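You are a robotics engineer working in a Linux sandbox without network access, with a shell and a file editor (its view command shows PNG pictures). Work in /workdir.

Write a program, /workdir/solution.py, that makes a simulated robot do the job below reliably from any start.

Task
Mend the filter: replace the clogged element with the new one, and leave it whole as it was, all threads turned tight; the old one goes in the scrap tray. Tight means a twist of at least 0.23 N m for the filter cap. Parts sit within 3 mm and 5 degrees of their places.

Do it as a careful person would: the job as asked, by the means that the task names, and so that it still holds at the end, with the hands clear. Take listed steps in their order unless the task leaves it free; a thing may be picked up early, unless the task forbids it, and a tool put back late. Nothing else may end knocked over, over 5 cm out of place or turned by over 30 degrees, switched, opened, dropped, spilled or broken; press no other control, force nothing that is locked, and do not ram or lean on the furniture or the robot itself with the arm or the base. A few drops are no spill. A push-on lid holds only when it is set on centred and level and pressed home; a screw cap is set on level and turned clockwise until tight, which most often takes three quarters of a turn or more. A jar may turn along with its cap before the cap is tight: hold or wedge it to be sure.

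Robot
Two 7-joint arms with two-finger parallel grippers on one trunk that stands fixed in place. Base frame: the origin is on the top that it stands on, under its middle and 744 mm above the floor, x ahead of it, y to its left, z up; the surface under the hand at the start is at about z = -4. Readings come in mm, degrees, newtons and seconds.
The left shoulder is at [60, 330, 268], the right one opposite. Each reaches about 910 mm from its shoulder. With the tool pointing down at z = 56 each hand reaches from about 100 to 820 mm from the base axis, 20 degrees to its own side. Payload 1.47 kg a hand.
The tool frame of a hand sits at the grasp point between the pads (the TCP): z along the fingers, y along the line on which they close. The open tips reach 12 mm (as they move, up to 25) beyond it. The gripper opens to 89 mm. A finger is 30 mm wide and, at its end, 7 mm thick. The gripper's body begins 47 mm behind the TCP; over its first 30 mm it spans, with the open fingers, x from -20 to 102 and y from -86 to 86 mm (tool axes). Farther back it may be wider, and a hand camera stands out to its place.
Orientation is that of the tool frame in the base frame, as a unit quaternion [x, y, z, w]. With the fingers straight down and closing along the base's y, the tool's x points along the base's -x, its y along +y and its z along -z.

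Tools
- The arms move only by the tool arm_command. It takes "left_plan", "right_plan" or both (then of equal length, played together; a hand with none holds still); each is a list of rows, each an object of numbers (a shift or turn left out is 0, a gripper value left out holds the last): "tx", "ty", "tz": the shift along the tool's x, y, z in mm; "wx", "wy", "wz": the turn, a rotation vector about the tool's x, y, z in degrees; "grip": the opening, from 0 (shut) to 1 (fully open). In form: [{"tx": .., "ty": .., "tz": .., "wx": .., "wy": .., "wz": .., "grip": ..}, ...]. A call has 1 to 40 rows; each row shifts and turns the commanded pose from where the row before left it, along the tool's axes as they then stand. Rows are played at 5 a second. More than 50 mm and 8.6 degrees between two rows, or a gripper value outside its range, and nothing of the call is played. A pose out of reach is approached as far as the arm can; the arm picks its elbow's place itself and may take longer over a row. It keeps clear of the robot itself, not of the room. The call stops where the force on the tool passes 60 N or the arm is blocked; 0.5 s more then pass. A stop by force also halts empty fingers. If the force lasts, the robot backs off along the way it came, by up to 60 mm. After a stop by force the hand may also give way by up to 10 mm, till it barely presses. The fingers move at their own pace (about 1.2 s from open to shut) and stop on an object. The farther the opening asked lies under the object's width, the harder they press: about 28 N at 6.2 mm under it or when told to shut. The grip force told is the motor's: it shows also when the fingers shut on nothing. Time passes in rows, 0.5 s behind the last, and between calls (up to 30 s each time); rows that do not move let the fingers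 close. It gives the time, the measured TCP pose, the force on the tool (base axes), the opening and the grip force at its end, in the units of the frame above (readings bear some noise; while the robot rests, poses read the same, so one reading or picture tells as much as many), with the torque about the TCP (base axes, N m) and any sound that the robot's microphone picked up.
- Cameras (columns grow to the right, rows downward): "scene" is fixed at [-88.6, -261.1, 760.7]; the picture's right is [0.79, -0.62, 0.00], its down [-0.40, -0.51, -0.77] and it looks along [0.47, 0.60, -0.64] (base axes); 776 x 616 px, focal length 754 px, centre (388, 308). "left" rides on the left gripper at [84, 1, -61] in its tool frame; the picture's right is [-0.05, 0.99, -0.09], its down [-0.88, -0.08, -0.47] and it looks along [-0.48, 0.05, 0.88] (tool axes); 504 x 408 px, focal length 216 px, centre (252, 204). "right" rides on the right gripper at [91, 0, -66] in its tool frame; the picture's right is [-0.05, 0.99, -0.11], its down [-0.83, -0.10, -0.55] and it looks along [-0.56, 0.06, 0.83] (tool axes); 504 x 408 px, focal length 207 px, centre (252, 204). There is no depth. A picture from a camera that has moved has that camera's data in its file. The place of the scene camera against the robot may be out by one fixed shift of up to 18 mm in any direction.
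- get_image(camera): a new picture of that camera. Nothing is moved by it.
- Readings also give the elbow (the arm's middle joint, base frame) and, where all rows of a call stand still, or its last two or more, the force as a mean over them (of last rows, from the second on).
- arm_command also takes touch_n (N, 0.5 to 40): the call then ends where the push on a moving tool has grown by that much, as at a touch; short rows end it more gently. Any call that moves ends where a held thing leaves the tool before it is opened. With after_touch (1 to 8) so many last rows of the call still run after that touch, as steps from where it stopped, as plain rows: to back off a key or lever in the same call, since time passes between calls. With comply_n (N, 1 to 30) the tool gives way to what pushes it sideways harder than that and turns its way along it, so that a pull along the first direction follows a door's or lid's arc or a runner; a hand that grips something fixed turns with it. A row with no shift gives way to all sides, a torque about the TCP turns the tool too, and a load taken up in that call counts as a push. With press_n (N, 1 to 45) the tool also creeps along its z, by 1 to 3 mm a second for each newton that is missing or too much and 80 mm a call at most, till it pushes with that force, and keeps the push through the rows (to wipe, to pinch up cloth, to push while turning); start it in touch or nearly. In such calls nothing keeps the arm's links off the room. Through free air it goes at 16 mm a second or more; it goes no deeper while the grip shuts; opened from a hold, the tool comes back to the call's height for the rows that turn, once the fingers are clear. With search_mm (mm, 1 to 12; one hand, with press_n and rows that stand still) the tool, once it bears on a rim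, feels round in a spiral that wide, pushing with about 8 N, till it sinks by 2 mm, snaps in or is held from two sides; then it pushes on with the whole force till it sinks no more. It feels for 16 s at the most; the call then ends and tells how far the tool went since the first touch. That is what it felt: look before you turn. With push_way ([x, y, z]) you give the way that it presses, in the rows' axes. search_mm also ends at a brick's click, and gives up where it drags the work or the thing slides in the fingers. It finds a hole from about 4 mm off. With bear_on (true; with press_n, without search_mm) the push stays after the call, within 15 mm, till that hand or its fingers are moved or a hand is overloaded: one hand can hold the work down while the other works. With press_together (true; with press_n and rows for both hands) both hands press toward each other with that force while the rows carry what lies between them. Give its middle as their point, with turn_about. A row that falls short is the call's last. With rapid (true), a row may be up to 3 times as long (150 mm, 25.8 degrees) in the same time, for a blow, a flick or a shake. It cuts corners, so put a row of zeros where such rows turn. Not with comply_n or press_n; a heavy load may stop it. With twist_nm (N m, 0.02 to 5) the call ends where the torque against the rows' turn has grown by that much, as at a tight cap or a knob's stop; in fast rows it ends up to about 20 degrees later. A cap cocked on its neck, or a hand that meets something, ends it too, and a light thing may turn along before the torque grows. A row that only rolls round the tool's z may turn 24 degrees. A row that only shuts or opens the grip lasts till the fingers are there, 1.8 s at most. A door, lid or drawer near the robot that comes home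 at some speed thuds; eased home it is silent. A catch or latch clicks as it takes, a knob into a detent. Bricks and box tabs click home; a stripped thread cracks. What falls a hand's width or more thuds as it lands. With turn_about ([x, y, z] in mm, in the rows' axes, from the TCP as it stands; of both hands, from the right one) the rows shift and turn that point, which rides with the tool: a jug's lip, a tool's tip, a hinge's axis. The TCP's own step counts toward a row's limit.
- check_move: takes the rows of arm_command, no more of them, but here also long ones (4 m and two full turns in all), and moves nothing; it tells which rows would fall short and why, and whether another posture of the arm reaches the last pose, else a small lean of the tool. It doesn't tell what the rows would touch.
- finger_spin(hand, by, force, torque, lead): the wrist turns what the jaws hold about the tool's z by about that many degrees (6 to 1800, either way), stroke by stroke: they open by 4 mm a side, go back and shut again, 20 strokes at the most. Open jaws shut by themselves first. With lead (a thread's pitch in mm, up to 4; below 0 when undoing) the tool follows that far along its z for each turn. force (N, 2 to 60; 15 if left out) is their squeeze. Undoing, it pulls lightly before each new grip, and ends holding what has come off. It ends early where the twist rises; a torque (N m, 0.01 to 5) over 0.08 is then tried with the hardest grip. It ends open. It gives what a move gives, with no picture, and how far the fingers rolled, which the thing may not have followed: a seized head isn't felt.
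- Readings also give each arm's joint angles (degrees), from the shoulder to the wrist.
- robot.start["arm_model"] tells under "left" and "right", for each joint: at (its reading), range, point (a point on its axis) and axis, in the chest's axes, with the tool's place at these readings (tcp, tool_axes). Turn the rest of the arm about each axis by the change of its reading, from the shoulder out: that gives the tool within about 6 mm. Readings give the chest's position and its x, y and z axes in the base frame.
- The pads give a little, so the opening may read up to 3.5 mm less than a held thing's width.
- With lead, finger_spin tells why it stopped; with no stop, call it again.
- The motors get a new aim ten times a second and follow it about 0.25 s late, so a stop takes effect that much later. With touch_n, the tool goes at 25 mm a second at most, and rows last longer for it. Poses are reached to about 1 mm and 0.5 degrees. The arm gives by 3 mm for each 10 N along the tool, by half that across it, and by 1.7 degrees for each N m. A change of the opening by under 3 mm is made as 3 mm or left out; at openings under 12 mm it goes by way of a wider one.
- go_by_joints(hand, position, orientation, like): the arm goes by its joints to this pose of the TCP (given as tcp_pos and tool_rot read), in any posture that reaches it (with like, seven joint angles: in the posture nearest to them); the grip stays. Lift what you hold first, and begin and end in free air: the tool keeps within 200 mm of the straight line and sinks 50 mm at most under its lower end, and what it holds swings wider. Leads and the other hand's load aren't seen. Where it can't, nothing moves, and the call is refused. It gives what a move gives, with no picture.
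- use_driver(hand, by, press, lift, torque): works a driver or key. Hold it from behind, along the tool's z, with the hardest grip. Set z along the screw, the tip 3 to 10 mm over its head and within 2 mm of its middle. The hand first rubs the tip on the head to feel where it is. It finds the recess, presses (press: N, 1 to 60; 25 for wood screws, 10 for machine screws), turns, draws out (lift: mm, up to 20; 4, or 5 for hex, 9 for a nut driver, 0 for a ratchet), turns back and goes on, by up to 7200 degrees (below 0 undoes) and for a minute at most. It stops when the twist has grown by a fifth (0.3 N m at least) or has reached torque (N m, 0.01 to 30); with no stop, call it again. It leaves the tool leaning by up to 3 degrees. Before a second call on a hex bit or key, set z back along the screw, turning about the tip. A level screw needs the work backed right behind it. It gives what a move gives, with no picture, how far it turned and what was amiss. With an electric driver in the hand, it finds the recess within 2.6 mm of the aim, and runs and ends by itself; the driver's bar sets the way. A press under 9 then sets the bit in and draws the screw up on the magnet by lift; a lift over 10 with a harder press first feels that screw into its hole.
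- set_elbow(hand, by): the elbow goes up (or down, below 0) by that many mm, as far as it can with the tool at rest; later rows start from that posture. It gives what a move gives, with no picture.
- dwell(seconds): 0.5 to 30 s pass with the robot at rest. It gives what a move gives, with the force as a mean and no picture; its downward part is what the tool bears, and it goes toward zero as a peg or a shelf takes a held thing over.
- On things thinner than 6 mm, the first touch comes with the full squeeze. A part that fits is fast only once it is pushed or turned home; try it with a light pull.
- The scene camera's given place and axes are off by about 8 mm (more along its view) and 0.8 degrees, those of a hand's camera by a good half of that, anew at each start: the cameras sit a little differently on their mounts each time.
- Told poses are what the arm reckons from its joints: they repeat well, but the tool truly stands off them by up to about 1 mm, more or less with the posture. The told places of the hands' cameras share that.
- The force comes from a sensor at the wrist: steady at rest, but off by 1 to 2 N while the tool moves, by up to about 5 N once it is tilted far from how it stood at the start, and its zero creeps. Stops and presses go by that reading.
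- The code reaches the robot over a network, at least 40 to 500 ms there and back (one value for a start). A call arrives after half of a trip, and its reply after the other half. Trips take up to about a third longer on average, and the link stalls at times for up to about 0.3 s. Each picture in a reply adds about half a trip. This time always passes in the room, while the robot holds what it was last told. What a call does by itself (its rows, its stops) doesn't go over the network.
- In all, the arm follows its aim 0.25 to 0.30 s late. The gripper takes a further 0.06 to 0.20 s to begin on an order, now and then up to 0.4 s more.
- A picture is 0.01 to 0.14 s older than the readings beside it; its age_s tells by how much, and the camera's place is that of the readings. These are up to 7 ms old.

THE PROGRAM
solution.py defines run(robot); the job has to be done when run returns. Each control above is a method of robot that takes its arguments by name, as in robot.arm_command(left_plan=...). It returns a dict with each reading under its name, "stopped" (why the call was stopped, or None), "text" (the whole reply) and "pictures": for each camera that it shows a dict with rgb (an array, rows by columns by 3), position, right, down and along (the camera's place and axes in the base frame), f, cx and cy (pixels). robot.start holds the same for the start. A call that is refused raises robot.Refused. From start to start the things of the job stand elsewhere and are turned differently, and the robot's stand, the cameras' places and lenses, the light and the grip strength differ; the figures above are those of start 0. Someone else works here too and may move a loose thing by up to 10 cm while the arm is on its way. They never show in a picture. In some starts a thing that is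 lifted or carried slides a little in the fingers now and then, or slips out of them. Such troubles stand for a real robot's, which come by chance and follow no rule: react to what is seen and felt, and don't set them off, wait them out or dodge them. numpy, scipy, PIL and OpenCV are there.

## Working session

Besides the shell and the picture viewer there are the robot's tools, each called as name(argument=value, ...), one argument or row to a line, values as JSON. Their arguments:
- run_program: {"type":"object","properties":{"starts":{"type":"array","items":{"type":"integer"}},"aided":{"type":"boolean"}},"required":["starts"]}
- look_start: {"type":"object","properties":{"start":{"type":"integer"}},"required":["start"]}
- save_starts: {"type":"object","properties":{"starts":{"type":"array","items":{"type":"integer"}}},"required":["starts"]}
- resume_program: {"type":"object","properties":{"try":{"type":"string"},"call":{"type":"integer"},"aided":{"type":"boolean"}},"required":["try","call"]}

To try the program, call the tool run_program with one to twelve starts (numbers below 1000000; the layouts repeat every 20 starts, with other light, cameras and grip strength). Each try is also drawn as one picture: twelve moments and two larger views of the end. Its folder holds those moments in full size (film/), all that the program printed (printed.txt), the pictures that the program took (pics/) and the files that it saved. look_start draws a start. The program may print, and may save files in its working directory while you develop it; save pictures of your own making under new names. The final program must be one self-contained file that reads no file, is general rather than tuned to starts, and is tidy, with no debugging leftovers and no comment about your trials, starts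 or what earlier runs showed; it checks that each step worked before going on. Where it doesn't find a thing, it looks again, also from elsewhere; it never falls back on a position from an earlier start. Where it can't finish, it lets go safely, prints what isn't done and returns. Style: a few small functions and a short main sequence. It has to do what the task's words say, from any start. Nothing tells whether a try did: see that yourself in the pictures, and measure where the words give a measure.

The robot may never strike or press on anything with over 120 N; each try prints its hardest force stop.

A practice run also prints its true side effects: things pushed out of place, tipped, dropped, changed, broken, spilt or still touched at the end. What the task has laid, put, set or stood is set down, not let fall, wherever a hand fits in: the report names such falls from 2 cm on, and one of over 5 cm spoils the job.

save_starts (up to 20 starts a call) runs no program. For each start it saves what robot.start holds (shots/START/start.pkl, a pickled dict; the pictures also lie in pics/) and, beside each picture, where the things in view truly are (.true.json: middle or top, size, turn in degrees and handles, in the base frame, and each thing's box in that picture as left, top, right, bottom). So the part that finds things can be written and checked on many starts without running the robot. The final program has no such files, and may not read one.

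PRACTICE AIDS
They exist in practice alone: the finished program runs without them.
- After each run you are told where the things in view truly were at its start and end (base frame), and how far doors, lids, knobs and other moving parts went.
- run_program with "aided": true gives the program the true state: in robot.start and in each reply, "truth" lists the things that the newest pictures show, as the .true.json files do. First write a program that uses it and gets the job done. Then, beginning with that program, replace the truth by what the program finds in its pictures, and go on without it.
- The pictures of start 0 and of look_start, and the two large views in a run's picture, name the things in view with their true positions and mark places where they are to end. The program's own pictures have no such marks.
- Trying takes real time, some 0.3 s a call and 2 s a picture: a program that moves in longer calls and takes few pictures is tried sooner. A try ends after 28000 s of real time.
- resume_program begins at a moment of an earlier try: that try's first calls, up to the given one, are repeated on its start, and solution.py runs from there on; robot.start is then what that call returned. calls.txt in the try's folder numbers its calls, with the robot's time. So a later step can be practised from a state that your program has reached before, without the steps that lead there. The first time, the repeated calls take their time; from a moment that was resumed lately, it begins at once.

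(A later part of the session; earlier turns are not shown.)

View /workdir/pics/t.png

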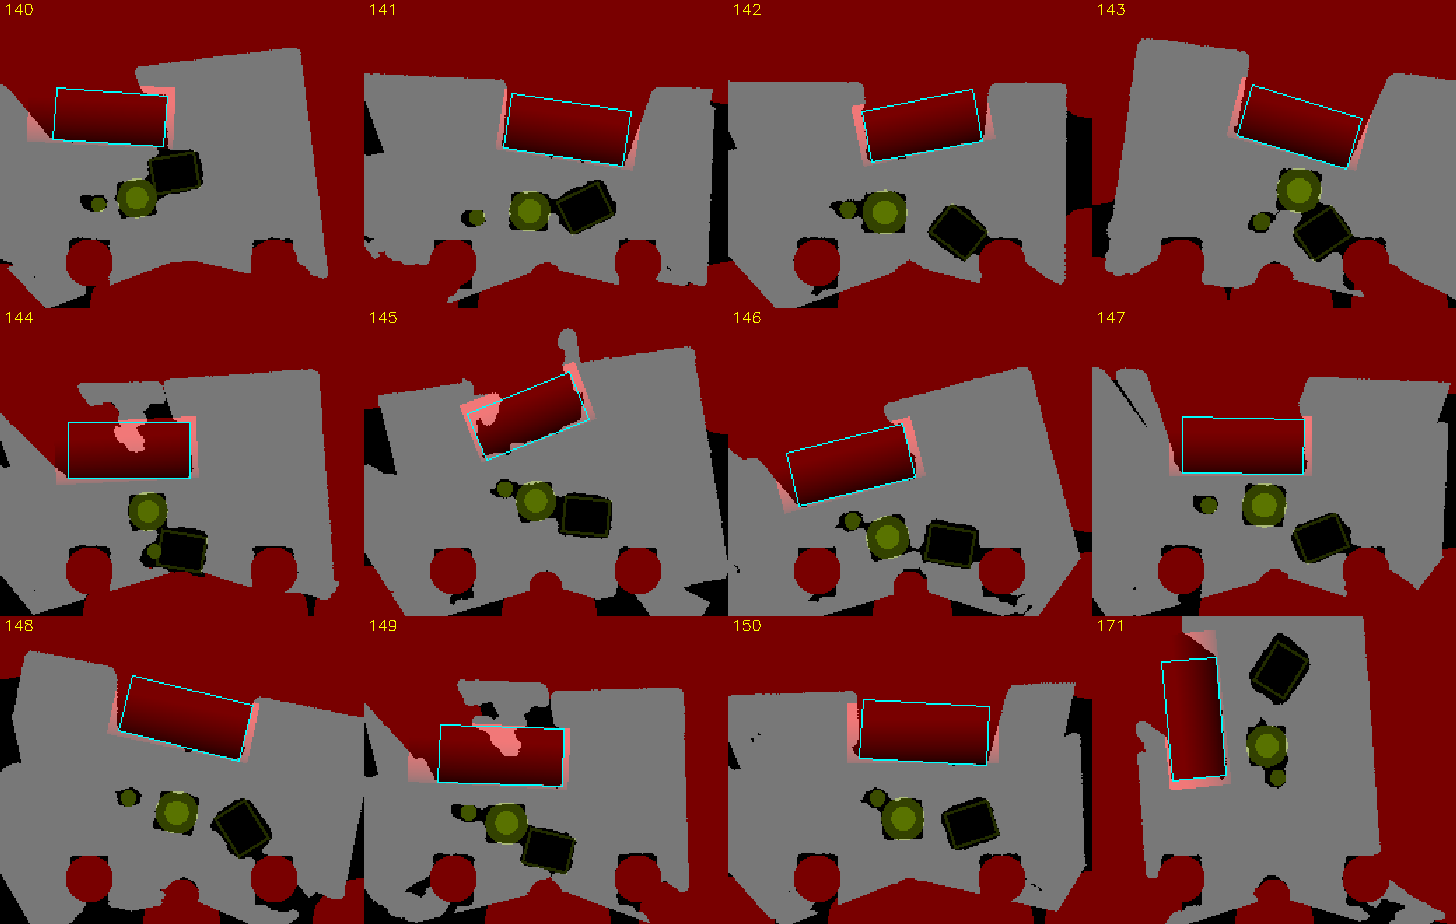

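```bash
cd /workdir && wc -l src/*.py && cat src/10_head.py src/20_parts.py src/40_see.py
```

```text
  115 src/10_head.py
  123 src/20_parts.py
  249 src/40_see.py
  176 src/45_bench.py
   92 src/50_arm.py
   95 src/60_move.py
  106 src/70_find.py
  199 src/80_handle.py
  163 src/90_run.py
 1318 total
"""Replace the element of a diesel fuel filter with the right arm and its hand camera.

Units are mm, degrees, N and N m in the base frame. A hand pose is (x, y, z, yaw, lean, bank): yaw is the
heading of the camera's side of the hand, lean its tilt about the closing line, bank its tilt about that heading.
"""
from collections import Counter
from contextlib import suppress
from copy import copy
from dataclasses import dataclass, replace
from itertools import combinations, product

import cv2
import numpy as np
from scipy.ndimage import maximum_filter
from scipy.spatial.transform import Rotation

UP = np.array([0.0, 0.0, 1.0])
OPEN = 89.0                                 # widest opening of the gripper
YAWS = np.arange(-135.0, 136.0, 15.0)       # what the wrist allows, counted from the arm's own heading
LEANS = (0.0, -15.0, 15.0, -25.0, 30.0, 45.0, 65.0)
RANDOM = np.random.default_rng(0)


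class Mishap(Exception):
    """Something didn't go as planned."""


# ---------------------------------------------------------------- geometry

def wrap(angle, period=360.0):
    return (angle + period / 2) % period - period / 2


def length(v):
    return np.linalg.norm(v, axis=-1)


def apart(a, b):
    """Distance as seen from above."""
    return length((a - b)[..., :2])


def unit(v):
    return v / (length(v)[..., None] + 1e-9)


def dot(a, b):
    return np.sum(a * b, axis=-1, keepdims=True)


def angle_between(a, b):
    return np.degrees(np.arccos(np.clip(dot(a, b)[..., 0], -1, 1)))


def heading(v):
    return np.degrees(np.arctan2(v[..., 1], v[..., 0]))


def compass(angle):
    """Level unit vectors with the given headings."""
    a = np.radians(angle)
    return np.stack([np.cos(a), np.sin(a), np.zeros_like(a)], axis=-1)


def attitude(yaw, lean=0.0, bank=0.0):
    return Rotation.from_euler("ZXY", np.stack(np.broadcast_arrays(yaw, 180.0 + bank, lean), axis=-1), degrees=True)


def aim(point, yaw, lean=0.0, bank=0.0, offset=(0, 0, 0)):
    """The hand pose that brings the offset, given in tool axes, onto the point."""
    angles = np.stack(np.broadcast_arrays(yaw, lean, bank), axis=-1)
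    return np.concatenate([point - attitude(yaw, lean, bank).apply(offset), angles], axis=-1)


def raised(pose, by):
    return pose + np.array([0, 0, by, 0, 0, 0])


def stages(poses, step, turn):
    """The straight way through the poses, cut into steps of at most so many mm and degrees."""
    counts = [max(1, length(d[:3]) / step, length(d[3:]) / turn) for d in np.diff(poses, axis=0)]
    return np.vstack([np.linspace(a, b, int(np.ceil(n)) + 1)[1:] for a, b, n in zip(poses, poses[1:], counts)])


def swept(points, poses):
    """Where points, given in tool axes, are at each hand pose."""
    return poses[:, None, :3] + np.einsum("nij,kj->nki", attitude(*poses.T[3:]).as_matrix(), points)


def tip_reach(opening):
    """How far the finger tips stand beyond the TCP; they swing on links of 55 mm."""
    return np.sqrt(55.0 ** 2 - (opening / 2 - 9.0) ** 2) - 30.0


def box_corners(spans):
    """Per span (half width in x, from y, to y, from z, to z) the corners of that box and of its mirror image."""
    return np.array([list(product((-half, half), (sign * y0, sign * y1), (z0, z1)))
                     for half, y0, y1, z0, z1 in spans for sign in (-1, 1)])


def gripper_boxes(opening):
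    """Boxes round the fingers, their links and the gripper's body, in tool axes."""
    side, tip = opening / 2, tip_reach(opening)
    return box_corners([(16, side - 1, side + 8, tip - 20, tip + 1), (17, side - 1, side + 17, tip - 55, tip - 15),
                        (20, side - 3, side + 30, tip - 70, tip - 48), (22, 0, side + 42, -90, tip - 62),
                        (38, 0, 62, -110, -52)])


def hand_points(opening):
    """Points on the gripper, the camera and the wrist, in tool axes."""
    camera = list(product((70, 104), (-48, 0, 48), (-47,)))
    wrist = box_corners([(45, 0, 45, -180, -290)])
    return np.vstack([*gripper_boxes(opening), camera, *wrist])


# ---------------------------------------------------------------- the filter's parts

@dataclass(frozen=True)
class Shape:
    """A round part at the filter's nominal size; heights count from its foot."""
    radius: float
    body: float             # height without the boss or hex head
    height: float
    seat: float = 0.0       # height of its foot over the table when it is set on the filter
    pinch: tuple = ()       # height at which the fingers take it, and its width there
    colour: str = ""
    rims: tuple = ()        # (radius, height) of the corners of its profile
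    rings: tuple = ()       # (radius, height) of further edges on its foot, side or top
    boss: tuple = ()        # (radius, height) of edges that show only against the background
    slack: float = 3.0      # how far its seat and its width may be off


HOUSING = Shape(36.0, 72.0, 72.0)
ELEMENT = Shape(26.5, 72.0, 76.8, seat=42.6, pinch=(36.0, 53.0), colour="dark",
                rims=((26.8, 0.0), (26.8, 71.4)), rings=((6.7, 77.0), (7.5, 0.4)), boss=((9.5, 76.5),))
STRAINER = Shape(24.0, 12.0, 16.8, seat=114.6, pinch=(6.0, 47.0), colour="cream",
                 rims=((24.0, 10.2), (24.0, 11.8)), rings=((23.5, 1.6), (6.6, 17.0)), boss=((6.6, 17.0),))
STRAINER_FROM_BELOW = replace(STRAINER, rims=((24.0, 0.2), (24.0, 1.8)),
                              rings=((23.5, 10.4), (10.5, 0.7), (6.5, 5.9)), boss=())
RETAINER = Shape(18.0, 13.0, 13.0, seat=126.6, pinch=(6.0, 35.5), colour="red",
                 rims=((17.8, 0.4), (17.7, 11.9)), rings=((11.3, 0.0),))
CAP = Shape(40.0, 86.3, 98.4, seat=72.0, pinch=(91.8, 38.5), colour="dark",
            rims=((38.8, -0.3), (39.0, 78.3), (32.0, 86.3)), slack=5.0)
FITTINGS = (76.0, 55.0)     # how far out and how high the housing's hose fittings reach
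PITCH = 3.0                 # of the cap's thread
THREAD = 10.0               # how far the cap sinks along it
TIGHT = 0.48                # the twist with which it is closed; it needs 0.23


@dataclass(eq=False)
class Part:
    """A part and where it is believed to be: the middle of its body, and its axis from foot to top."""
    name: str
    shape: Shape
    middle: np.ndarray = None
    axis: np.ndarray = None
    scale: float = 1.0
    fell: bool = False      # it slipped out of the fingers, and is to be set anew wherever it landed

    @property
    def radius(self):
        return self.shape.radius * self.scale

    @property
    def half(self):
        return self.shape.body * self.scale / 2

    @property
    def pinch(self):
        """Where the fingers take it; a cap that lies head down is taken by its skirt."""
        return (20.0, 78.0) if self.shape is CAP and self.tilt > 110 else self.shape.pinch

    @property
    def width(self):
        return self.pinch[1] * self.scale

    @property
    def gape(self):
        """How far the fingers open to come down round it."""
        return self.width + (12 if self.fell and self.shape is not CAP else 20)

    @property
    def tilt(self):
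        return angle_between(self.axis, UP)

    @property
    def drop(self):
        """How far its lowest point lies under its middle."""
        return self.half * abs(self.axis[2]) + self.radius * length(self.axis[:2])

    def rest(self, tilt):
        """The height of its middle when it stands upright, lies on its side or stands on its head."""
        return (self.half, self.radius, self.shape.height * self.scale - self.half)[abs(tilt) // 90]

    def pitch(self, yaw):
        """Its tilt toward a heading."""
        return np.degrees(np.arctan2(self.axis @ compass(yaw), self.axis[2]))

    def point(self, height):
        """The point of its axis at a nominal height."""
        return self.middle + self.axis * (height * self.scale - self.half)

    def surface(self, margin=0.0):
        """Points on its side."""
        u = unit(np.cross(self.axis, [0.8, 0.0, 0.6]))
        ring = compass(np.arange(0.0, 360.0, 20.0)) @ [u, np.cross(self.axis, u), self.axis]
        heights = np.linspace(0, self.shape.body, 4)[:, None, None]
        return (self.point(heights) + ring * (self.radius + margin)).reshape(-1, 3)

    def at(self, middle, axis=UP, scale=None):
        return Part(self.name, self.shape, middle, axis, scale or self.scale)

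    def move_to(self, other):
        self.middle, self.axis, self.scale = other.middle, other.axis, other.scale


@dataclass
class Hold:
    """How a part sits in the fingers."""
    part: Part
    middle: np.ndarray      # in tool axes
    upright: float          # the hand's lean at which the part stands upright
    doubts: int = 0         # how often this has come into doubt; a part is only fitted with none

    @staticmethod
    def of(part, pose):
        middle = attitude(*pose[3:]).inv().apply(part.middle - pose[:3]) * [1, 0, 1]
        return Hold(part, middle, wrap(pose[4] + part.pitch(pose[3])), doubts=int(part.tilt > 1))

    @property
    def tilt_left(self):
        """The quarter turns by which the part still lies over when the hand sets it down."""
        return next(tilt for tilt in (0, 90, -90, 180, -180) if -38 <= self.upright - tilt <= 70)

    def placed(self, tcp, rot):
        return self.part.at(tcp + rot.apply(self.middle), (rot * attitude(0, self.upright).inv()).apply(UP))


# ---------------------------------------------------------------- seeing

@dataclass
class Camera:
    """The hand camera's told place and axes on the tool, their error (shift, turn) and the table's colour to it."""
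    place: np.ndarray
    axes: np.ndarray
    error: np.ndarray
    table: np.ndarray = None


class View:
    """A picture of the hand camera, with colours relative to the table's."""

    def __init__(self, picture, camera, opening):
        self.camera = camera
        if camera.table is None:
            camera.table = np.median(picture["rgb"][40:240, 100:400], axis=(0, 1)).astype(np.float32)
        self.focal, self.centre = picture["f"], np.array([picture["cx"], picture["cy"]]) - 0.5
        self.told_eye = np.array(picture["position"], float)
        self.told_axes = np.array([picture["right"], picture["down"], picture["along"]], float)
        self.rot = Rotation.from_matrix(self.told_axes.T @ camera.axes)
        self.tcp = self.told_eye - self.rot.apply(camera.place)
        self.rgb = (cv2.GaussianBlur(picture["rgb"].astype(np.float32), (0, 0), 0.7) + 4) / (camera.table + 4)
        self.clear = np.ones(self.rgb.shape[:2], np.float32)
        self.cover(self.tcp + self.rot.apply(box) for box in gripper_boxes(opening))
        r, g, b = cv2.split(self.rgb)
        amber = np.clip(np.log(np.minimum(r, g) / b) - 0.15, 0, 0.5)
        cool = np.clip(np.maximum(g, b) / r - 1.12, 0, 0.3)
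        self.colours = {"dark": -np.log(np.maximum(b + 2.5 * cool, 0.4)) / 0.35,
                        "red": np.log(r / np.maximum(g, 2 * g - b)) / 0.35,
                        "cream": np.log(np.maximum(np.minimum(g, r), 3 * amber)) / 0.12}

    @property
    def eye(self):
        return self.told_eye + self.rot.apply(self.camera.error[:3])

    def project(self, points):
        axes = Rotation.from_rotvec(self.camera.error[3:], degrees=True).as_matrix() @ self.told_axes
        local = (points - self.eye) @ axes.T
        return self.centre + self.focal * local[..., :2] / np.maximum(local[..., 2:], 1.0)

    def cover(self, bodies):
        """Mark what these bodies, each given by points, hide."""
        self.clear = self.clear.copy()
        for points in bodies:
            ahead = points[(points - self.eye) @ self.told_axes[2] > 10]
            if len(ahead):
                cv2.fillConvexPoly(self.clear, cv2.convexHull(self.project(ahead).round().astype(np.int32)), 0)
        return self


def sample(image, pixels):
    """The image's values at fractional pixels; zero outside it."""
    flat = pixels.reshape(-1, 2).astype(np.float32)
    padded = np.resize(flat, (len(flat) // 1000 + 1, 1000, 2))
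    values = cv2.remap(image, padded, None, cv2.INTER_LINEAR)
    return values.reshape(-1, *image.shape[2:])[:len(flat)].reshape(pixels.shape[:-1] + image.shape[2:])


def edges(part, eye):
    """Points on a part's edges, the edge's direction there, and its kind: 1 outline, 0 inner, -1 unseen."""
    sight = (eye - part.point(0)) / part.scale
    level = sight @ part.axis
    out = sight - level * part.axis
    u = unit(out)
    v = np.cross(part.axis, u)
    angle = np.radians(np.arange(-177.0, 180.0, 6.0))
    radial = np.outer(np.cos(angle), u) + np.outer(np.sin(angle), v)
    shape = STRAINER_FROM_BELOW if part.shape is STRAINER and level < STRAINER.body / 2 else part.shape
    rims = shape.rims
    profile = ((0, rims[0][1]), *rims, (0, rims[-1][1]))
    facing = [(h1 - h0) * (radial @ out - r0) > (r1 - r0) * (level - h0)
              for (r0, h0), (r1, h1) in zip(profile, profile[1:])]
    kinds = [np.where(below != above, 1, -1) for below, above in zip(facing, facing[1:])]
    for radius, height in shape.rings:
        face = 1 if radius > 0.9 * shape.radius else 0 if height < shape.body / 2 else -1
        kinds.append(np.where(facing[face], 0, -1))
    for radius, height in shape.boss:
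        on_top = (radial * radius * (shape.body - level) + out * (height - shape.body)) / (height - level)
        kinds.append(np.where(length(on_top) > shape.radius, 0, -1))
    points = [part.point(height) + radial * radius * part.scale for radius, height in rims + shape.rings + shape.boss]
    ways = [np.cross(part.axis, radial)] * len(points)
    heights = np.arange(6.0, part.shape.body - 12, 4.0)[:, None]
    limb = np.arccos(min(1.0, part.shape.radius / (length(out) + 1e-6)))
    for side in (-limb, limb):
        points.append(part.point(heights) + part.radius * (np.cos(side) * u + np.sin(side) * v))
        ways.append(np.tile(part.axis, (len(heights), 1)))
        kinds.append(np.full(len(heights), 1 if limb > 0.3 else -1))
    return np.vstack(points), np.vstack(ways), np.hstack(kinds)


def across(view, points, ways):
    """Pixels of edge points, and the directions across the edge in the picture."""
    pixels = view.project(points)
    along = unit(view.project(points + 0.1 * ways) - pixels)
    return pixels, along[..., ::-1] * [1, -1]


def edge_offsets(view, part, reach):
    """Per edge point: the normal, how far along it the picture shows an edge, how plainly, and a weight."""
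    points, ways, kinds = edges(part, view.eye)
    pixels, normals = across(view, points, ways)
    normals *= np.where(dot(normals, pixels - view.project(part.middle)) < 0, -1, 1)
    steps = np.arange(-reach - 1, reach + 1.01, 0.5)
    lines = pixels[:, None] + steps[:, None] * normals[:, None]
    rgb, colour = sample(view.rgb, lines), sample(view.colours[part.shape.colour], lines)
    slope = length(rgb[:, 2:] - rgb[:, :-2])
    if part.shape.colour != "cream":
        slope[(kinds[:, None] == 1) & (colour[:, 2:] > colour[:, :-2])] = 0
    before, here, after = slope[:, :-2], slope[:, 1:-1], slope[:, 2:]
    peaks = np.where((here >= before) & (here > after), here, 0)
    best = np.arange(len(pixels)), np.argmax(peaks * np.exp(-(steps[2:-2] / reach) ** 2), axis=1)
    between = (after - before)[best] / ((2 * here - before - after)[best] + 1e-6)
    offsets = steps[2:-2][best[1]] + 0.25 * np.clip(between, -1, 1)
    seen = (kinds >= 0) & (sample(view.clear, pixels) > 0.99)
    plainness = peaks[best] / (0.02 + 0.065 * rgb.mean(axis=(1, 2)))
    return normals, offsets, np.clip(plainness - 0.25, 0, 1), seen * np.where(kinds == 1, 1.0, 0.5)


def all_offsets(views, part, reach):
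    return [np.concatenate(column) for column in zip(*(edge_offsets(view, part, reach) for view in views))]


def fit(views, model, spread, reaches=(5, 4, 3, 2, 2, 2)):
    """The parameters, near zero within their spread, for which the model's edges lie on the pictures' edges."""
    spread = np.array(spread, float)
    x = np.zeros(len(spread))

    def pixels(x):
        part = model(x * spread)
        return np.vstack([view.project(edges(part, view.eye)[0]) for view in views])

    for reach in reaches:
        moved = [pixels(x + step) for step in 1e-3 * np.eye(len(x))]
        now = pixels(x)
        normals, offsets, plainness, weights = all_offsets(views, model(x * spread), reach)
        slopes = np.hstack([dot(other - now, normals) for other in moved]) / 1e-3
        step = np.zeros(len(x))
        for _ in range(5):
            w = weights * plainness / (1 + ((offsets - slopes @ step) / (0.25 * reach)) ** 2)
            step = np.linalg.solve(slopes.T * w @ slopes + np.eye(len(x)), slopes.T @ (w * offsets) - x)
        x += step
    return model(x * spread)


def refine(views, part, loose=True):
    """The part's pose fitted to the pictures; only a loose part may rise and tilt."""
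    spread = [8, 8, 8, 0.2, 0.2, 0.2] if loose else [8, 8, 0, 0, 0, 0]
    return fit(views, lambda x: part.at(part.middle + x[:3], unit(part.axis + x[3:])), spread)


def support(views, part):
    """The weight of the part's edges that the pictures confirm, and of all that they should show."""
    _, offsets, plainness, weights = all_offsets(views, part, 3)
    return np.sum(weights * plainness * np.exp(-(offsets / 1.3) ** 2)), weights.sum()


def agreement(views, part):
    confirmed, expected = support(views, part)
    return confirmed / max(expected, 30)


def merit(views, part):
    """How much speaks for a pose; in doubt, a part is the right way up."""
    confirmed, expected = support(views, part)
    return confirmed - 0.35 * expected + 6 * part.axis[2]


def best_fit(views, guesses):
    """Of the poses fitted from these guesses, the one that the pictures speak for most."""
    return max((refine(views, guess) for guess in guesses), key=lambda part: merit(views, part))


def outline_contrast(view, part, middles, axes):
    """For many poses at once, at points round the outline: how much more of the part's colour is inside."""
    ray = unit(middles - view.eye)
    u = unit(np.cross(ray, view.told_axes[0]))
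    angle = np.radians(np.arange(15.0, 360.0, 30.0))[:, None]
    outward = np.cos(angle) * u[:, None] + np.sin(angle) * np.cross(ray, u)[:, None]
    upward = dot(outward, axes[:, None])
    rim = np.sign(upward) * part.half * axes[:, None] + part.radius * unit(outward - upward * axes[:, None])
    rim = np.concatenate([rim, 0.51 * (rim + np.roll(rim, 1, axis=1))], axis=1)
    outward = np.concatenate([outward, unit(outward + np.roll(outward, 1, axis=1))], axis=1)
    margin = outward * (0.12 * part.radius + length(middles - view.eye)[:, None, None] / view.focal)
    colour = view.colours[part.shape.colour]
    inner, core, outer = (view.project(middles[:, None] + r) for r in (rim - margin, 0.6 * rim, rim + margin))
    contrast = np.minimum(sample(colour, inner), sample(colour, core)) - np.maximum(sample(colour, outer), -0.3)
    return np.clip(contrast, -0.3, 1), (sample(view.clear, inner) > 0.99) & (sample(view.clear, outer) > 0.99)


def likeness(views, part, middles, axes):
    """From 0 to 1: how well the pictures show the part in each of these poses."""
    contrast, seen = np.concatenate([outline_contrast(view, part, middles, axes) for view in views], axis=2)
    return np.sum(contrast * seen, axis=1) / np.maximum(seen.sum(axis=1), 18 * min(len(views), 2))


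def best_match(views, part, middles, axes, loose=True):
    """The likeliest of these poses, improved by random trials; a loose part may also rise and tilt."""
    votes = sum(sample(view.clear * np.clip(cv2.dilate(view.colours[part.shape.colour], disc(7)) - 0.5, -0.5, 1),
                       view.project(middles)) for view in views)
    seen = sum(sample(view.clear, view.project(middles)) for view in views)
    coloured = np.argsort(-votes / (seen + 0.2))[:8000]
    middles, axes = middles[coloured], np.broadcast_to(axes, middles.shape)[coloured]
    for spread in (0.3, 0.2, 0.12, 0.07, 0.04, 0):
        best = np.argsort(-likeness(views, part, middles, axes))[:30]
        middles, axes = np.tile(middles[best], (30, 1)), np.tile(axes[best], (30, 1))
        noise = RANDOM.normal(0, spread, (2, len(middles) - len(best), 3))
        middles[len(best):] += noise[0] * part.radius * [0.6, 0.6, 0.6 * loose]
        axes[len(best):] = unit(axes[len(best):] + noise[1] * loose)
    return part.at(middles[0], axes[0])


def amberness(views, part):
    """How much redder than blue an element's paper is: about 0.3 when it is new, and 0.05 when clogged."""
    def facing_side(view):
        sight = view.eye - part.middle
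        return part.point(np.arange(40.0, 64.0)[:, None]) + part.radius * unit(sight - part.axis * (sight @ part.axis))
    return max(np.mean(sample(view.rgb, view.project(facing_side(view))) @ [1, 0, -1]) for view in views)


def disc(size):
    return cv2.getStructuringElement(cv2.MORPH_ELLIPSE, (size, size))


def bare_table(view):
    """Mask of the large plain areas that have the table's colour."""
    logs = np.log(cv2.GaussianBlur(view.rgb, (0, 0), 1.2))
    grey = logs.mean(axis=2)
    tint = length(logs - grey[..., None])
    even = cv2.morphologyEx(grey, cv2.MORPH_GRADIENT, disc(5)) < 0.12
    plain = even & (tint < 0.1) & (abs(grey + 0.05 - np.median(grey[:240])) < 0.3)
    plain = cv2.morphologyEx((plain * view.clear).astype(np.uint8), cv2.MORPH_CLOSE, disc(3))
    _, labels, stats, _ = cv2.connectedComponentsWithStats(cv2.erode(plain, disc(15)))
    large = (stats[labels, cv2.CC_STAT_AREA] > 3000) & (labels > 0)
    return cv2.dilate(large.astype(np.float32), disc(19))


def pattern(view):
    """From -1 to 1: where the picture is darker or lighter than round there."""
    grey = np.log(view.rgb.mean(axis=2))
    return view.clear * np.tanh(5 * (cv2.GaussianBlur(grey, (0, 0), 2) - cv2.GaussianBlur(grey, (0, 0), 5)))


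def green(view):
    r, g, b = cv2.split(view.rgb)
    return view.clear * ((g > 1.17 * r) & (g > 1.08 * b))
```

```bash
cd /workdir && cat src/45_bench.py src/50_arm.py
```

```text
# ---------------------------------------------------------------- the bench

CELL = 5.0
CELLS = np.dstack(np.meshgrid(np.arange(-100.0, 1000.0, CELL), np.arange(-650.0, 650.0, CELL), [0.0]))
TRAY = np.array([163.0, 128.0, 24.0])       # its nominal size
TRAY_FLOOR = 4.0
LEAFLET_SLOPE = 1.77                        # its rise per mm
TALL = 300.0                                # the height assumed for things that aren't known
LOOSE = 100.0                               # about the height of the tallest loose part
ROBOT_FEET = (length(CELLS) < 60) | (length(CELLS - [60, 330, 0]) < 85) | (length(CELLS - [60, -330, 0]) < 85)


def cell_of(points):
    """Columns and rows of the map."""
    last = np.subtract(CELLS.shape[1::-1], 1)
    return np.clip((points - CELLS[0, 0])[..., :2] / CELL, 0, last).round().astype(np.int32)


def distance_to(mask):
    return CELL * cv2.distanceTransform((~mask).astype(np.uint8), cv2.DIST_L2, 5).clip(0, 1000)


def tray_depth(points, middle, turn):
    """How far inside the tray's rim these points lie."""
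    local = (points - middle) @ compass([turn, turn + 90]).T
    return np.min(TRAY[:2] / 2 - abs(local), axis=-1)


class Bench:
    """What is known of the table and the things on it."""

    def __init__(self):
        self.top = 0.0                      # the table's height
        self.bare = np.zeros(CELLS.shape[:2], bool)
        self.bulk = TALL * ~self.bare       # heights of large things, and of what wasn't seen
        self.tray = np.zeros(3), 0.0        # the middle of its floor, and its heading
        self.closed = None                  # the height of the cap's head at the start
        self.shaken = False                 # a mishap may have undone the step before
        self.snags = []                     # hand poses that met something unforeseen
        self.housing, self.cap = Part("housing", HOUSING), Part("cap", CAP)
        self.retainer, self.strainer = Part("retainer", RETAINER), Part("strainer", STRAINER)
        self.old, self.new = Part("clogged element", ELEMENT), Part("new element", ELEMENT)

    def others(self, part=None):
        """The parts that aren't in the hand, without the given one."""
        parts = self.housing, self.cap, self.retainer, self.strainer, self.old, self.new
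        return [other for other in parts if other.middle is not None and other is not part]

    def seated(self, part):
        return part.at(self.housing.point(part.shape.seat + part.shape.body / 2), UP, self.housing.scale)

    def buried(self, part, middles):
        """True where the part can't be, since it would lie within the filter, below its own place."""
        lowest = self.seated(part).middle[2] - part.shape.slack - THREAD * (part.shape is CAP)
        return (apart(middles, self.housing.middle) < self.housing.radius + 5) & (middles[..., 2] < lowest)

    def allows(self, part):
        """False for a pose within the table or the filter."""
        return part.middle[2] - part.drop > self.top - 8 and not self.buried(part, part.middle)

    def set_filter(self, cap):
        """Take the closed filter's place and size from its cap."""
        self.cap.move_to(cap)
        self.new.scale = cap.scale
        self.housing.move_to(cap.at(np.r_[cap.middle[:2], self.top + cap.scale * HOUSING.body / 2]))
        for part in (self.old, self.strainer, self.retainer):
            part.move_to(self.seated(part))

    def chart(self, views):
        """Map the table, the tray and what else stands about."""
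        self.update_bare(views)
        if not self.find_tray(views):
            raise Mishap("the scrap tray isn't in sight")
        low = self.bare | (tray_depth(CELLS, *self.tray) > -15)
        self.bulk = TALL * (~low & (distance_to(distance_to(low) > 95) < 135))
        self.chart_leaflet(views, low)
        self.bulk[ROBOT_FEET] = TALL

    def update_bare(self, views):
        """Renew the map of free table as far as these pictures show it."""
        cells, shown, bare = CELLS + UP * self.top, False, False
        for view in views:
            pixels, near = view.project(cells), apart(cells, view.eye) < 1.7 * view.eye[2]
            beside_parts = copy(view).cover(part.surface(4) for part in self.others()).clear
            shown |= near & (sample(beside_parts, pixels) > 0.99)
            bare |= near & (sample(bare_table(view), pixels) > 0.5)
        self.bare = ~ROBOT_FEET & (bare | self.bare & ~shown)

    def find_tray(self, views):
        votes = sum(sample(2 * green(view) - view.clear, view.project(CELLS + UP * (self.top + TRAY[2] / 2)))
                    for view in views)
        patch, turns = CELLS[:45, :45], np.arange(0.0, 180.0, 4.0)
        floors = [(tray_depth(patch, patch[22, 22], turn) > 0).astype(np.float32) for turn in turns]
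        votes = cv2.GaussianBlur(np.clip(votes, -0.5, 1), (0, 0), 1.5)
        scores = np.array([cv2.filter2D(votes, -1, floor / floor.sum()) for floor in floors])
        turn, row, column = np.unravel_index(scores.argmax(), scores.shape)
        if scores.max() > 0.2:
            self.tray = CELLS[row, column] + UP * (self.top + TRAY_FLOOR), turns[turn]
        return scores.max() > 0.2

    def chart_leaflet(self, views, low):
        """The leaflet is the leaning plane on which all pictures show the same print."""
        feet = CELLS[abs(distance_to(self.bare) - CELL) < 1][::5] + UP * self.top
        board = np.array(list(product(np.arange(10, 150, 12), np.arange(-190, 191, 20))))
        patterns, turns = [pattern(view) for view in views], np.arange(0.0, 360.0, 3.0)

        def sameness(turn):
            points = feet[:, None] + board @ [compass(turn) + LEAFLET_SLOPE * UP, compass(turn + 90)]
            prints = [sample(image, view.project(points)) for image, view in zip(patterns, views)]
            return sum(a * b for a, b in combinations(prints, 2)).mean(axis=1)

        scores = np.array([sameness(turn) for turn in turns])
        turn, foot = np.unravel_index(scores.argmax(), scores.shape)
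        behind, aside = np.moveaxis((CELLS - feet[foot]) @ compass(turns[turn] + [0, 90]).T, -1, 0)
        front = aside[~low & (abs(behind - 50) < 30) & (abs(aside) < 340)]
        if len(front) and scores.max() > max(0.35, 1.3 * scores[abs(wrap(turns - turns[turn])) > 20].max()):
            abreast = (behind > -10) & (aside > front.min() - 20) & (aside < front.max() + 20)
            under = abreast & ((behind < 210) | (self.bulk > 0))
            self.bulk[under] = np.minimum(LEAFLET_SLOPE * (behind[under] + 20), TALL)
            self.bulk[(abs(behind + 45) <= 35) & (abs(aside) < 340)] = 0

    def heights(self, without=None):
        """Map of the heights over the table; a part is left out together with those that it is stacked on."""
        heights = np.maximum(self.bulk, TRAY[2] * (abs(tray_depth(CELLS, *self.tray) - 2) < 5))
        for part in self.others():
            if part is self.housing:
                heights = np.maximum(heights, FITTINGS[1] * (apart(CELLS, part.middle) < FITTINGS[0] * part.scale))
            if without is None or apart(part.middle, without.middle) > 8:
                points = np.vstack([part.surface(), part.point(part.shape.height)])
                outline = cv2.fillConvexPoly(np.zeros_like(heights), cv2.convexHull(cell_of(points)), 1.0)
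                heights = np.maximum(heights, outline * (points[:, 2].max() - self.top))
        return heights

    def clearance(self, points, without=None):
        """How far points are from things that are as high as they; below zero within them."""
        heights = self.heights(without)
        room = np.array([distance_to(heights > z) - distance_to(heights <= z) for z in np.arange(1, TALL + 10, 10)])
        level = np.clip((points[..., 2] - self.top - 8) // 10, 0, len(room) - 1).astype(int)
        column, row = np.moveaxis(cell_of(points), -1, 0)
        return room[level, row, column]

    def roof(self):
        """Map of the heights at which it is safe to pass; a loose part is assumed wherever something unknown is."""
        heights = self.heights()
        known = self.bare | (heights > self.bulk) | (tray_depth(CELLS, *self.tray) > -15)
        return cv2.dilate(np.maximum(heights, LOOSE * (distance_to(known) > 12)), disc(7)) + 18

    def free_places(self, margin):
        """Points of the table ahead of the shoulders with this much free table round them."""
        taken = ~self.bare | (self.heights() > 0) | (tray_depth(CELLS, *self.tray) > 0)
        free = (distance_to(taken) > margin) & (CELLS[..., 0] > 130)
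        return CELLS[::4, ::4][free[::4, ::4]] + UP * self.top

    def screened(self, views, part):
        """The views without what stands before the part."""
        def before(points, view):
            level = (points - part.middle) * [1, 1, 0]
            return points[(points[:, 2] > part.middle[2] - part.drop + 4) & (length(level) > part.radius + 4)
                          & (level @ (view.eye - part.middle) > 0)]
        return [copy(view).cover(before(other.surface(2), view) for other in self.others(part)) for view in views]

    def search(self, views, part):
        """Where the part is likeliest: standing or lying on the table, or somewhere on the filter."""
        spots = CELLS[self.bulk == 0] + UP * self.top
        for other in self.others(part):
            if other.shape.colour == part.shape.colour and other.radius >= part.radius:
                spots = spots[apart(spots, other.middle) > other.radius + 10]
        column = spots[apart(spots, self.housing.middle) < 50]
        groups = [(spots, axis) for axis in (UP, *compass([0, 45, 90, 135]))]
        groups.append((np.vstack([column + UP * z for z in np.arange(5, 150, 6)]), UP))
        poses = np.vstack([np.c_[feet + UP * part.at(None, axis).drop, np.tile(axis, (len(feet), 1))]
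                           for feet, axis in groups])
        poses = poses[~self.buried(part, poses[:, :3])]
        return best_match(views, part, poses[:, :3], poses[:, 3:])


# ---------------------------------------------------------------- the arm

class Arm:
    """The right arm, its camera and its latest readings."""

    def __init__(self, robot):
        self.robot, self.hold = robot, None
        self.shoulder = np.add(robot.start["chest position"], robot.start["arm_model"]["right"]["point"][0])
        self.read(robot.start)
        picture, to_tool = robot.start["pictures"]["right"], self.rot.inv()
        self.camera = Camera(to_tool.apply(picture["position"] - self.pos),
                             to_tool.apply([picture["right"], picture["down"], picture["along"]]), np.zeros(6))

    def azimuth(self, point):
        return heading(np.asarray(point)[..., :3] - self.shoulder)

    def read(self, reply):
        self.pos = np.array(reply["right_tcp_pos"], float)
        self.rot = Rotation.from_quat(reply["right_tool_rot"])
        self.time, self.opening, self.twist = reply["t"], reply["right_gripper_width"], reply["right_wrist_torque"][2]
        joints = reply["right_joint angles"]
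        self.awkward = abs(joints[2]) > 40 or abs(joints[4]) > 120 or joints[5] < 5
        wound = self.azimuth(self.pos) - joints[4] - joints[6]
        x, y, z = self.rot.as_matrix().T
        self.yaw, self.lean = wound + wrap(heading(y) + 90 - wound), np.degrees(np.arctan2(x[2], -z[2]))
        self.pose = aim(self.pos, self.yaw, self.lean, np.degrees(np.arcsin(-y[2])))

    def rows(self, poses, step=40.0, turn=8.0):
        """Rows that lead from here through the poses."""
        rows, pos, rot = [], self.pos, self.rot
        for pose in stages([self.pose, *poses], step, turn):
            to_tool, rot = rot.inv(), attitude(*pose[3:])
            row = np.r_[to_tool.apply(pose[:3] - pos), (to_tool * rot).as_rotvec(degrees=True)]
            rows.append(dict(zip(("tx", "ty", "tz", "wx", "wy", "wz"), row.tolist())))
            pos = pose[:3]
        return rows

    def play(self, rows, **guard):
        """Play rows; true if they ended at the touch or twist that was asked for."""
        for first in range(0, len(rows), 40):
            reply = self.robot.arm_command(right_plan=rows[first:first + 40], **guard)
            self.read(reply)
            if reply["stopped"]:
                if "asked" not in reply["stopped"] and "search_mm" not in guard:
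                    raise Mishap(reply["stopped"])
                return True
        return False

    def go(self, *poses, step=40.0, turn=8.0, **guard):
        touched = self.play(self.rows(poses, step, turn) + [{}], **guard)
        if not touched and length(self.pose - poses[-1]) > 8:
            raise Mishap("the arm fell short")
        return touched

    def unwind(self, pose):
        """Go by the joints to a pose with the hand upright, and with the elbow over the line from the shoulder."""
        like = [self.azimuth(pose), -15, 0, 110, 0, 85, self.azimuth(pose) - pose[3]]
        self.read(self.robot.go_by_joints(hand="right", position=pose[:3].tolist(), like=[float(a) for a in like],
                                          orientation=attitude(pose[3]).as_quat().tolist()))

    def reaches(self, poses):
        return "every row is in reach" in self.robot.check_move(right_plan=self.rows(poses, 120.0, 30.0))["text"]

    def rise(self, by, step=10.0, **guard):
        return self.go(raised(self.pose, by), step=step, **guard)

    def roll(self, by, step=20.0, lead=0.0, **guard):
        count = max(1, int(np.ceil(abs(by) / step)))
        return self.play([{"wz": float(by / count), "tz": float(lead * by / 360 / count)}] * count, **guard)

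    def grip(self, opening):
        self.play([{"grip": float(min(opening / OPEN, 1))}])

    def grips(self, part):
        """Shut the fingers; true if they stop at the part's width."""
        self.grip(0)
        return abs(self.opening - part.width) < part.shape.slack

    def holds(self):
        """Shut the fingers; true if the part that was taken is still between them."""
        self.grip(0)
        return self.opening > 0.6 * self.hold.part.width

    def take(self, part):
        """Note that the part is in the fingers now."""
        self.hold = Hold.of(part, self.pose)
        part.middle, part.fell = None, False

    def look(self):
        return View(self.robot.get_image(camera="right")["pictures"]["right"], self.camera, self.opening)
```

```bash
cd /workdir && cat src/60_move.py src/70_find.py
```

```text
# ---------------------------------------------------------------- finding a way

UPPER_ARM, FOREARM, WRIST, HAND = 298.0, 351.0, 76.0, 247.0
CRANK = np.radians(12.7)                    # of the forearm
HOME = np.array([310.0, -20.0, 350.0])
CARRIED = 45.0                              # how high over the bare table a part is carried


def strain(arm, poses):
    """Per hand pose: a cost for stretching or cramping the arm, for winding the wrist and for leaning the hand."""
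    rot = attitude(*poses.T[3:])
    tool = rot.apply(UP)
    flange = poses[:, :3] - HAND * tool - arm.shoulder
    hinge = level = compass(heading(flange) + 90)
    for _ in range(2):
        wrist = flange + WRIST * unit(np.cross(hinge, tool))
        span = length(wrist)
        bend = np.arccos(np.clip((span ** 2 + FOREARM ** 2 - UPPER_ARM ** 2) / (2 * FOREARM * span), -1, 1))
        dip = (bend + CRANK - np.arcsin(wrist[:, 2] / span))[:, None]
        forearm = compass(heading(wrist)) * np.cos(dip) - UP * np.sin(dip)
        hinge = unit(np.cross(forearm, tool))
    roll, spin = angle_between(hinge, level), angle_between(hinge, rot.apply([0, -1, 0]))
    stretch = length(wrist + UP * np.maximum(220 - poses[:, 2:3], 0))
    return (np.maximum(stretch - 590, 0) / 10 + (200 / span) ** 2 + (20 / (angle_between(forearm, tool) + 5)) ** 2
            + (roll / 115) ** 4 + (spin / 150) ** 4 + spin / 500 + abs(poses[:, 4]) / 25 + abs(poses[:, 5]) / 6)


def effort(arm, bench, poses, opening=OPEN, without=None):
    """Per hand pose: the arm's strain and the nearness of other things."""
    poses = np.array(poses)
    nearness = np.clip(1 - bench.clearance(swept(hand_points(opening), poses), without) / 30, 0, 2)
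    snags = sum(20 * np.exp(-(length(poses - snag) / 35) ** 2) for snag in bench.snags)
    return strain(arm, poses) + 2 * np.sum(nearness ** 3, axis=1) + snags


def route(arm, bench, goal, roof):
    """Poses that lead up, in the lowest clear arch over what is on the way, and to the goal or to above it."""
    points = hand_points(arm.opening)
    if arm.hold:
        points = np.vstack([points, arm.hold.placed(0, Rotation.identity()).surface()])
    line = stages([arm.pose, arm.pose, goal, goal], 10, 5)
    points = swept(points, line)
    column, row = np.moveaxis(cell_of(points), -1, 0)
    lift = bench.top + np.maximum(roof[row, column], CARRIED if arm.hold else LOOSE + 20) - points[..., 2]
    z = np.maximum(line[:, 2], maximum_filter(line[:, 2] + lift.max(axis=1), 3))
    line[:, 2] = np.minimum(np.maximum.accumulate(z), np.maximum.accumulate(z[::-1])[::-1])
    corners = cv2.approxPolyDP(np.c_[10 * np.arange(len(line)), line[:, 2]].astype(np.float32), 2, False)
    return line[corners[:, 0, 0].astype(int) // 10]


def plans(arm, bench, poses, costs, gap):
    """Ways to a few cheap poses that differ from each other; low ways come first, the more so with a load."""
    poses, penalty, roof, found = np.array(poses), 0.0, bench.roof(), {}
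    for _ in poses[:16]:
        best = np.argmin(np.add(costs, penalty))
        found[best] = route(arm, bench, raised(poses[best], gap), roof)
        penalty += 60 / (1 + length((poses - poses[best]) * [1, 1, 1, 3, 3, 9]))
    order = sorted(found, key=lambda i: costs[i] + (found[i][:, 2].max() + found[i][-1, 2]) / (40 if arm.hold else 160))
    return [[*found[i], poses[i]] for i in order]


def recentre(arm, bench, yaw=0.0):
    """Bring the arm into an easy posture, high over the table."""
    home = aim(HOME, arm.azimuth(HOME) + yaw)
    arm.play(arm.rows(route(arm, bench, home, bench.roof()), step=25))
    arm.unwind(home)


def approach(arm, bench, poses, costs, gap=25.0):
    """Go to above the cheapest pose in reach, and return that pose."""
    for awkward in (arm.awkward and not arm.hold, True):
        if awkward:
            recentre(arm, bench)
        for up, *way, pose in plans(arm, bench, poses, costs, gap):
            if arm.reaches([up, *way, pose]):
                if up[2] > arm.pos[2]:
                    arm.go(up, step=8 if arm.hold else 30)
                arm.go(*way, step=25 if arm.hold else 35)
                return pose
    raise Mishap("there is no pose in reach")


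def feel(arm, bench, point):
    """The height of the surface near a point, by a touch with shut fingers."""
    poses = [aim(point + 20 * UP, arm.azimuth(point) + yaw, offset=UP * tip_reach(0)) for yaw in YAWS]
    pose = approach(arm, bench, poses, effort(arm, bench, poses), gap=0)
    arm.grip(0)
    if arm.go(pose, step=5, touch_n=5) or not arm.rise(-55, step=1.5, touch_n=4):
        raise Mishap("a surface isn't where it seemed to be")
    height = arm.pos[2] - tip_reach(0)
    arm.rise(30)
    arm.grip(OPEN)
    return height


# ---------------------------------------------------------------- looking for things

def survey(arm, bench):
    """Pictures of the whole table, each time from somewhat other places."""
    recentre(arm, bench, 130)
    arm.grip(OPEN)
    views = []
    for place in ((300, 160, 390), (330, 0, 400), (330, -190, 400), (480, -150, 400)):
        place = place + RANDOM.uniform(-20, 20, 3) * [1, 1, 0]
        arm.go(aim(place, arm.azimuth(place) + 130, 12 + RANDOM.uniform(-5, 5)))
        views.append(arm.look())
    return views


def inspect(arm, bench, part):
    """Close pictures of a part from three sides."""
    views, azimuth = [], arm.azimuth(part.middle)
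    above = np.r_[part.middle[:2], max(part.middle[2] + part.drop + 80, bench.top + LOOSE + 35)]
    changes = np.array(list(product((0, 50, -50, -100, -150), (0, 50, -50), (0, 40, 80, 140), (0, 20, -20, 40, -40))))
    places = above + changes[:, :3] @ [compass(azimuth), compass(azimuth + 90), UP]
    for side in np.copysign(120, arm.yaw - arm.azimuth(arm.pos)) * np.array([1, 0, -1]):
        poses = aim(places, azimuth + side + changes[:, 3])
        approach(arm, bench, poses, effort(arm, bench, poses) + abs(changes).sum(axis=1) / 40, gap=0)
        if arm.opening < OPEN - 3:
            arm.grip(OPEN)
        views.append(arm.look())
    bench.update_bare(views)
    return views


def settled(views, bench, part):
    """A part that seems to stand on the table or its seat does so exactly; a hovering cap stands on its head."""
    if part.shape is CAP and part.tilt < 5 and 12 < part.point(0)[2] - bench.top < 30:
        return part.at(np.r_[part.middle[:2], bench.top + CAP.height * part.scale - part.half], -UP)
    rests = [z for z in (bench.top + part.half, bench.seated(part).middle[2]) if abs(z - part.middle[2]) < 2.5]
    upright = refine(views, part.at(np.r_[part.middle[:2], rests or part.middle[2]]), loose=False)
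    return upright if part.tilt < 5 or part.tilt < 10 and merit(views, upright) > 0.85 * merit(views, part) else part


def recognise(views, part):
    """The part's pose in close pictures: as believed, or else any pose near there."""
    def both_ways(guess):
        return [guess.at(guess.middle, axis) for axis in (guess.axis, -guess.axis)
                if part.shape is not CAP or axis[2] > -0.9]

    found = best_fit(views, both_ways(part))
    for axis in (UP, *compass(np.arange(0, 180, 30)), *unit(UP + compass(np.arange(0, 360, 60)))):
        if agreement(views, found) < 0.72:
            near = best_match(views, part, part.middle + RANDOM.normal(0, 7, (1000, 3)), axis)
            found = best_fit(views, [found, *both_ways(near), *both_ways(near.at(near.middle, axis))])
    return best_fit(views, both_ways(found))


def identify(views, bench, part, found):
    """Which part was found; the two elements differ only in their paper."""
    if part.shape is not ELEMENT:
        return part
    return bench.new if amberness(views, found) > (0.11 if part is bench.new else 0.2) else bench.old


def locate(arm, bench, part):
    """Measure where a part is. If it isn't where it was, search in turn round there and on the whole table."""
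    for searches in range(6):
        views = inspect(arm, bench, part)
        screened = bench.screened(views, part)
        found = recognise(screened, part)
        if agreement(screened, found) > 0.68 - 0.04 * searches and bench.allows(found):
            which = identify(views, bench, part, found) if searches else part
            which.move_to(settled(screened, bench, found))
            if which is part:
                return
        part.move_to(bench.search(survey(arm, bench) if searches % 2 else views, part))
    raise Mishap(f"the {part.name} isn't to be found")


def calibrate(views, cap, top):
    """Fit the cap's axis and size together with the error of the camera's mount."""
    def model(x):
        views[0].camera.error = x[3:]
        scale = cap.scale + x[2]
        return cap.at(np.r_[cap.middle[:2] + x[:2], top - scale * (CAP.height - CAP.body / 2)], UP, scale)

    cap = model(np.zeros(9))
    cap = best_match(views, cap, cap.middle + RANDOM.normal(0, 6, (500, 3)) * [1, 1, 0], UP, loose=False)
    return fit(views, model, [10, 10, 0.05, 5, 5, 5, 0.3, 0.3, 0.3], (16, 14, 12, 10, 8, 6, 4, 3, 2, 2, 2))


def measure_filter(arm, bench):
    """Find the filter's axis and size, and the camera's true place, from all round the cap."""
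    head = bench.cap.point(CAP.height)
    head[2] = bench.closed = feel(arm, bench, head + 8 * UP)
    views = []
    for yaw, aside, above in ((-120, 0, 130), (-120, -5, 45), (-120, 90, 55), (0, 90, 55), (0, -5, 45),
                              (0, 0, 130), (120, 0, 130), (120, 90, 55), (120, -5, 45)):
        pose = aim(head, arm.azimuth(head) + yaw, offset=[aside, 0, above])
        way = route(arm, bench, pose, bench.roof())
        if arm.reaches(way):
            arm.go(*way)
            views.append(arm.look())
    scale = (head[2] - bench.top) / (CAP.seat - THREAD + CAP.height)
    cap = calibrate(views, bench.cap.at(head, UP, scale), head[2])
    if agreement(views, cap) < 0.5 or abs(cap.scale - scale) > 0.05:
        raise Mishap("the cap doesn't look as it should")
    bench.set_filter(cap)
```

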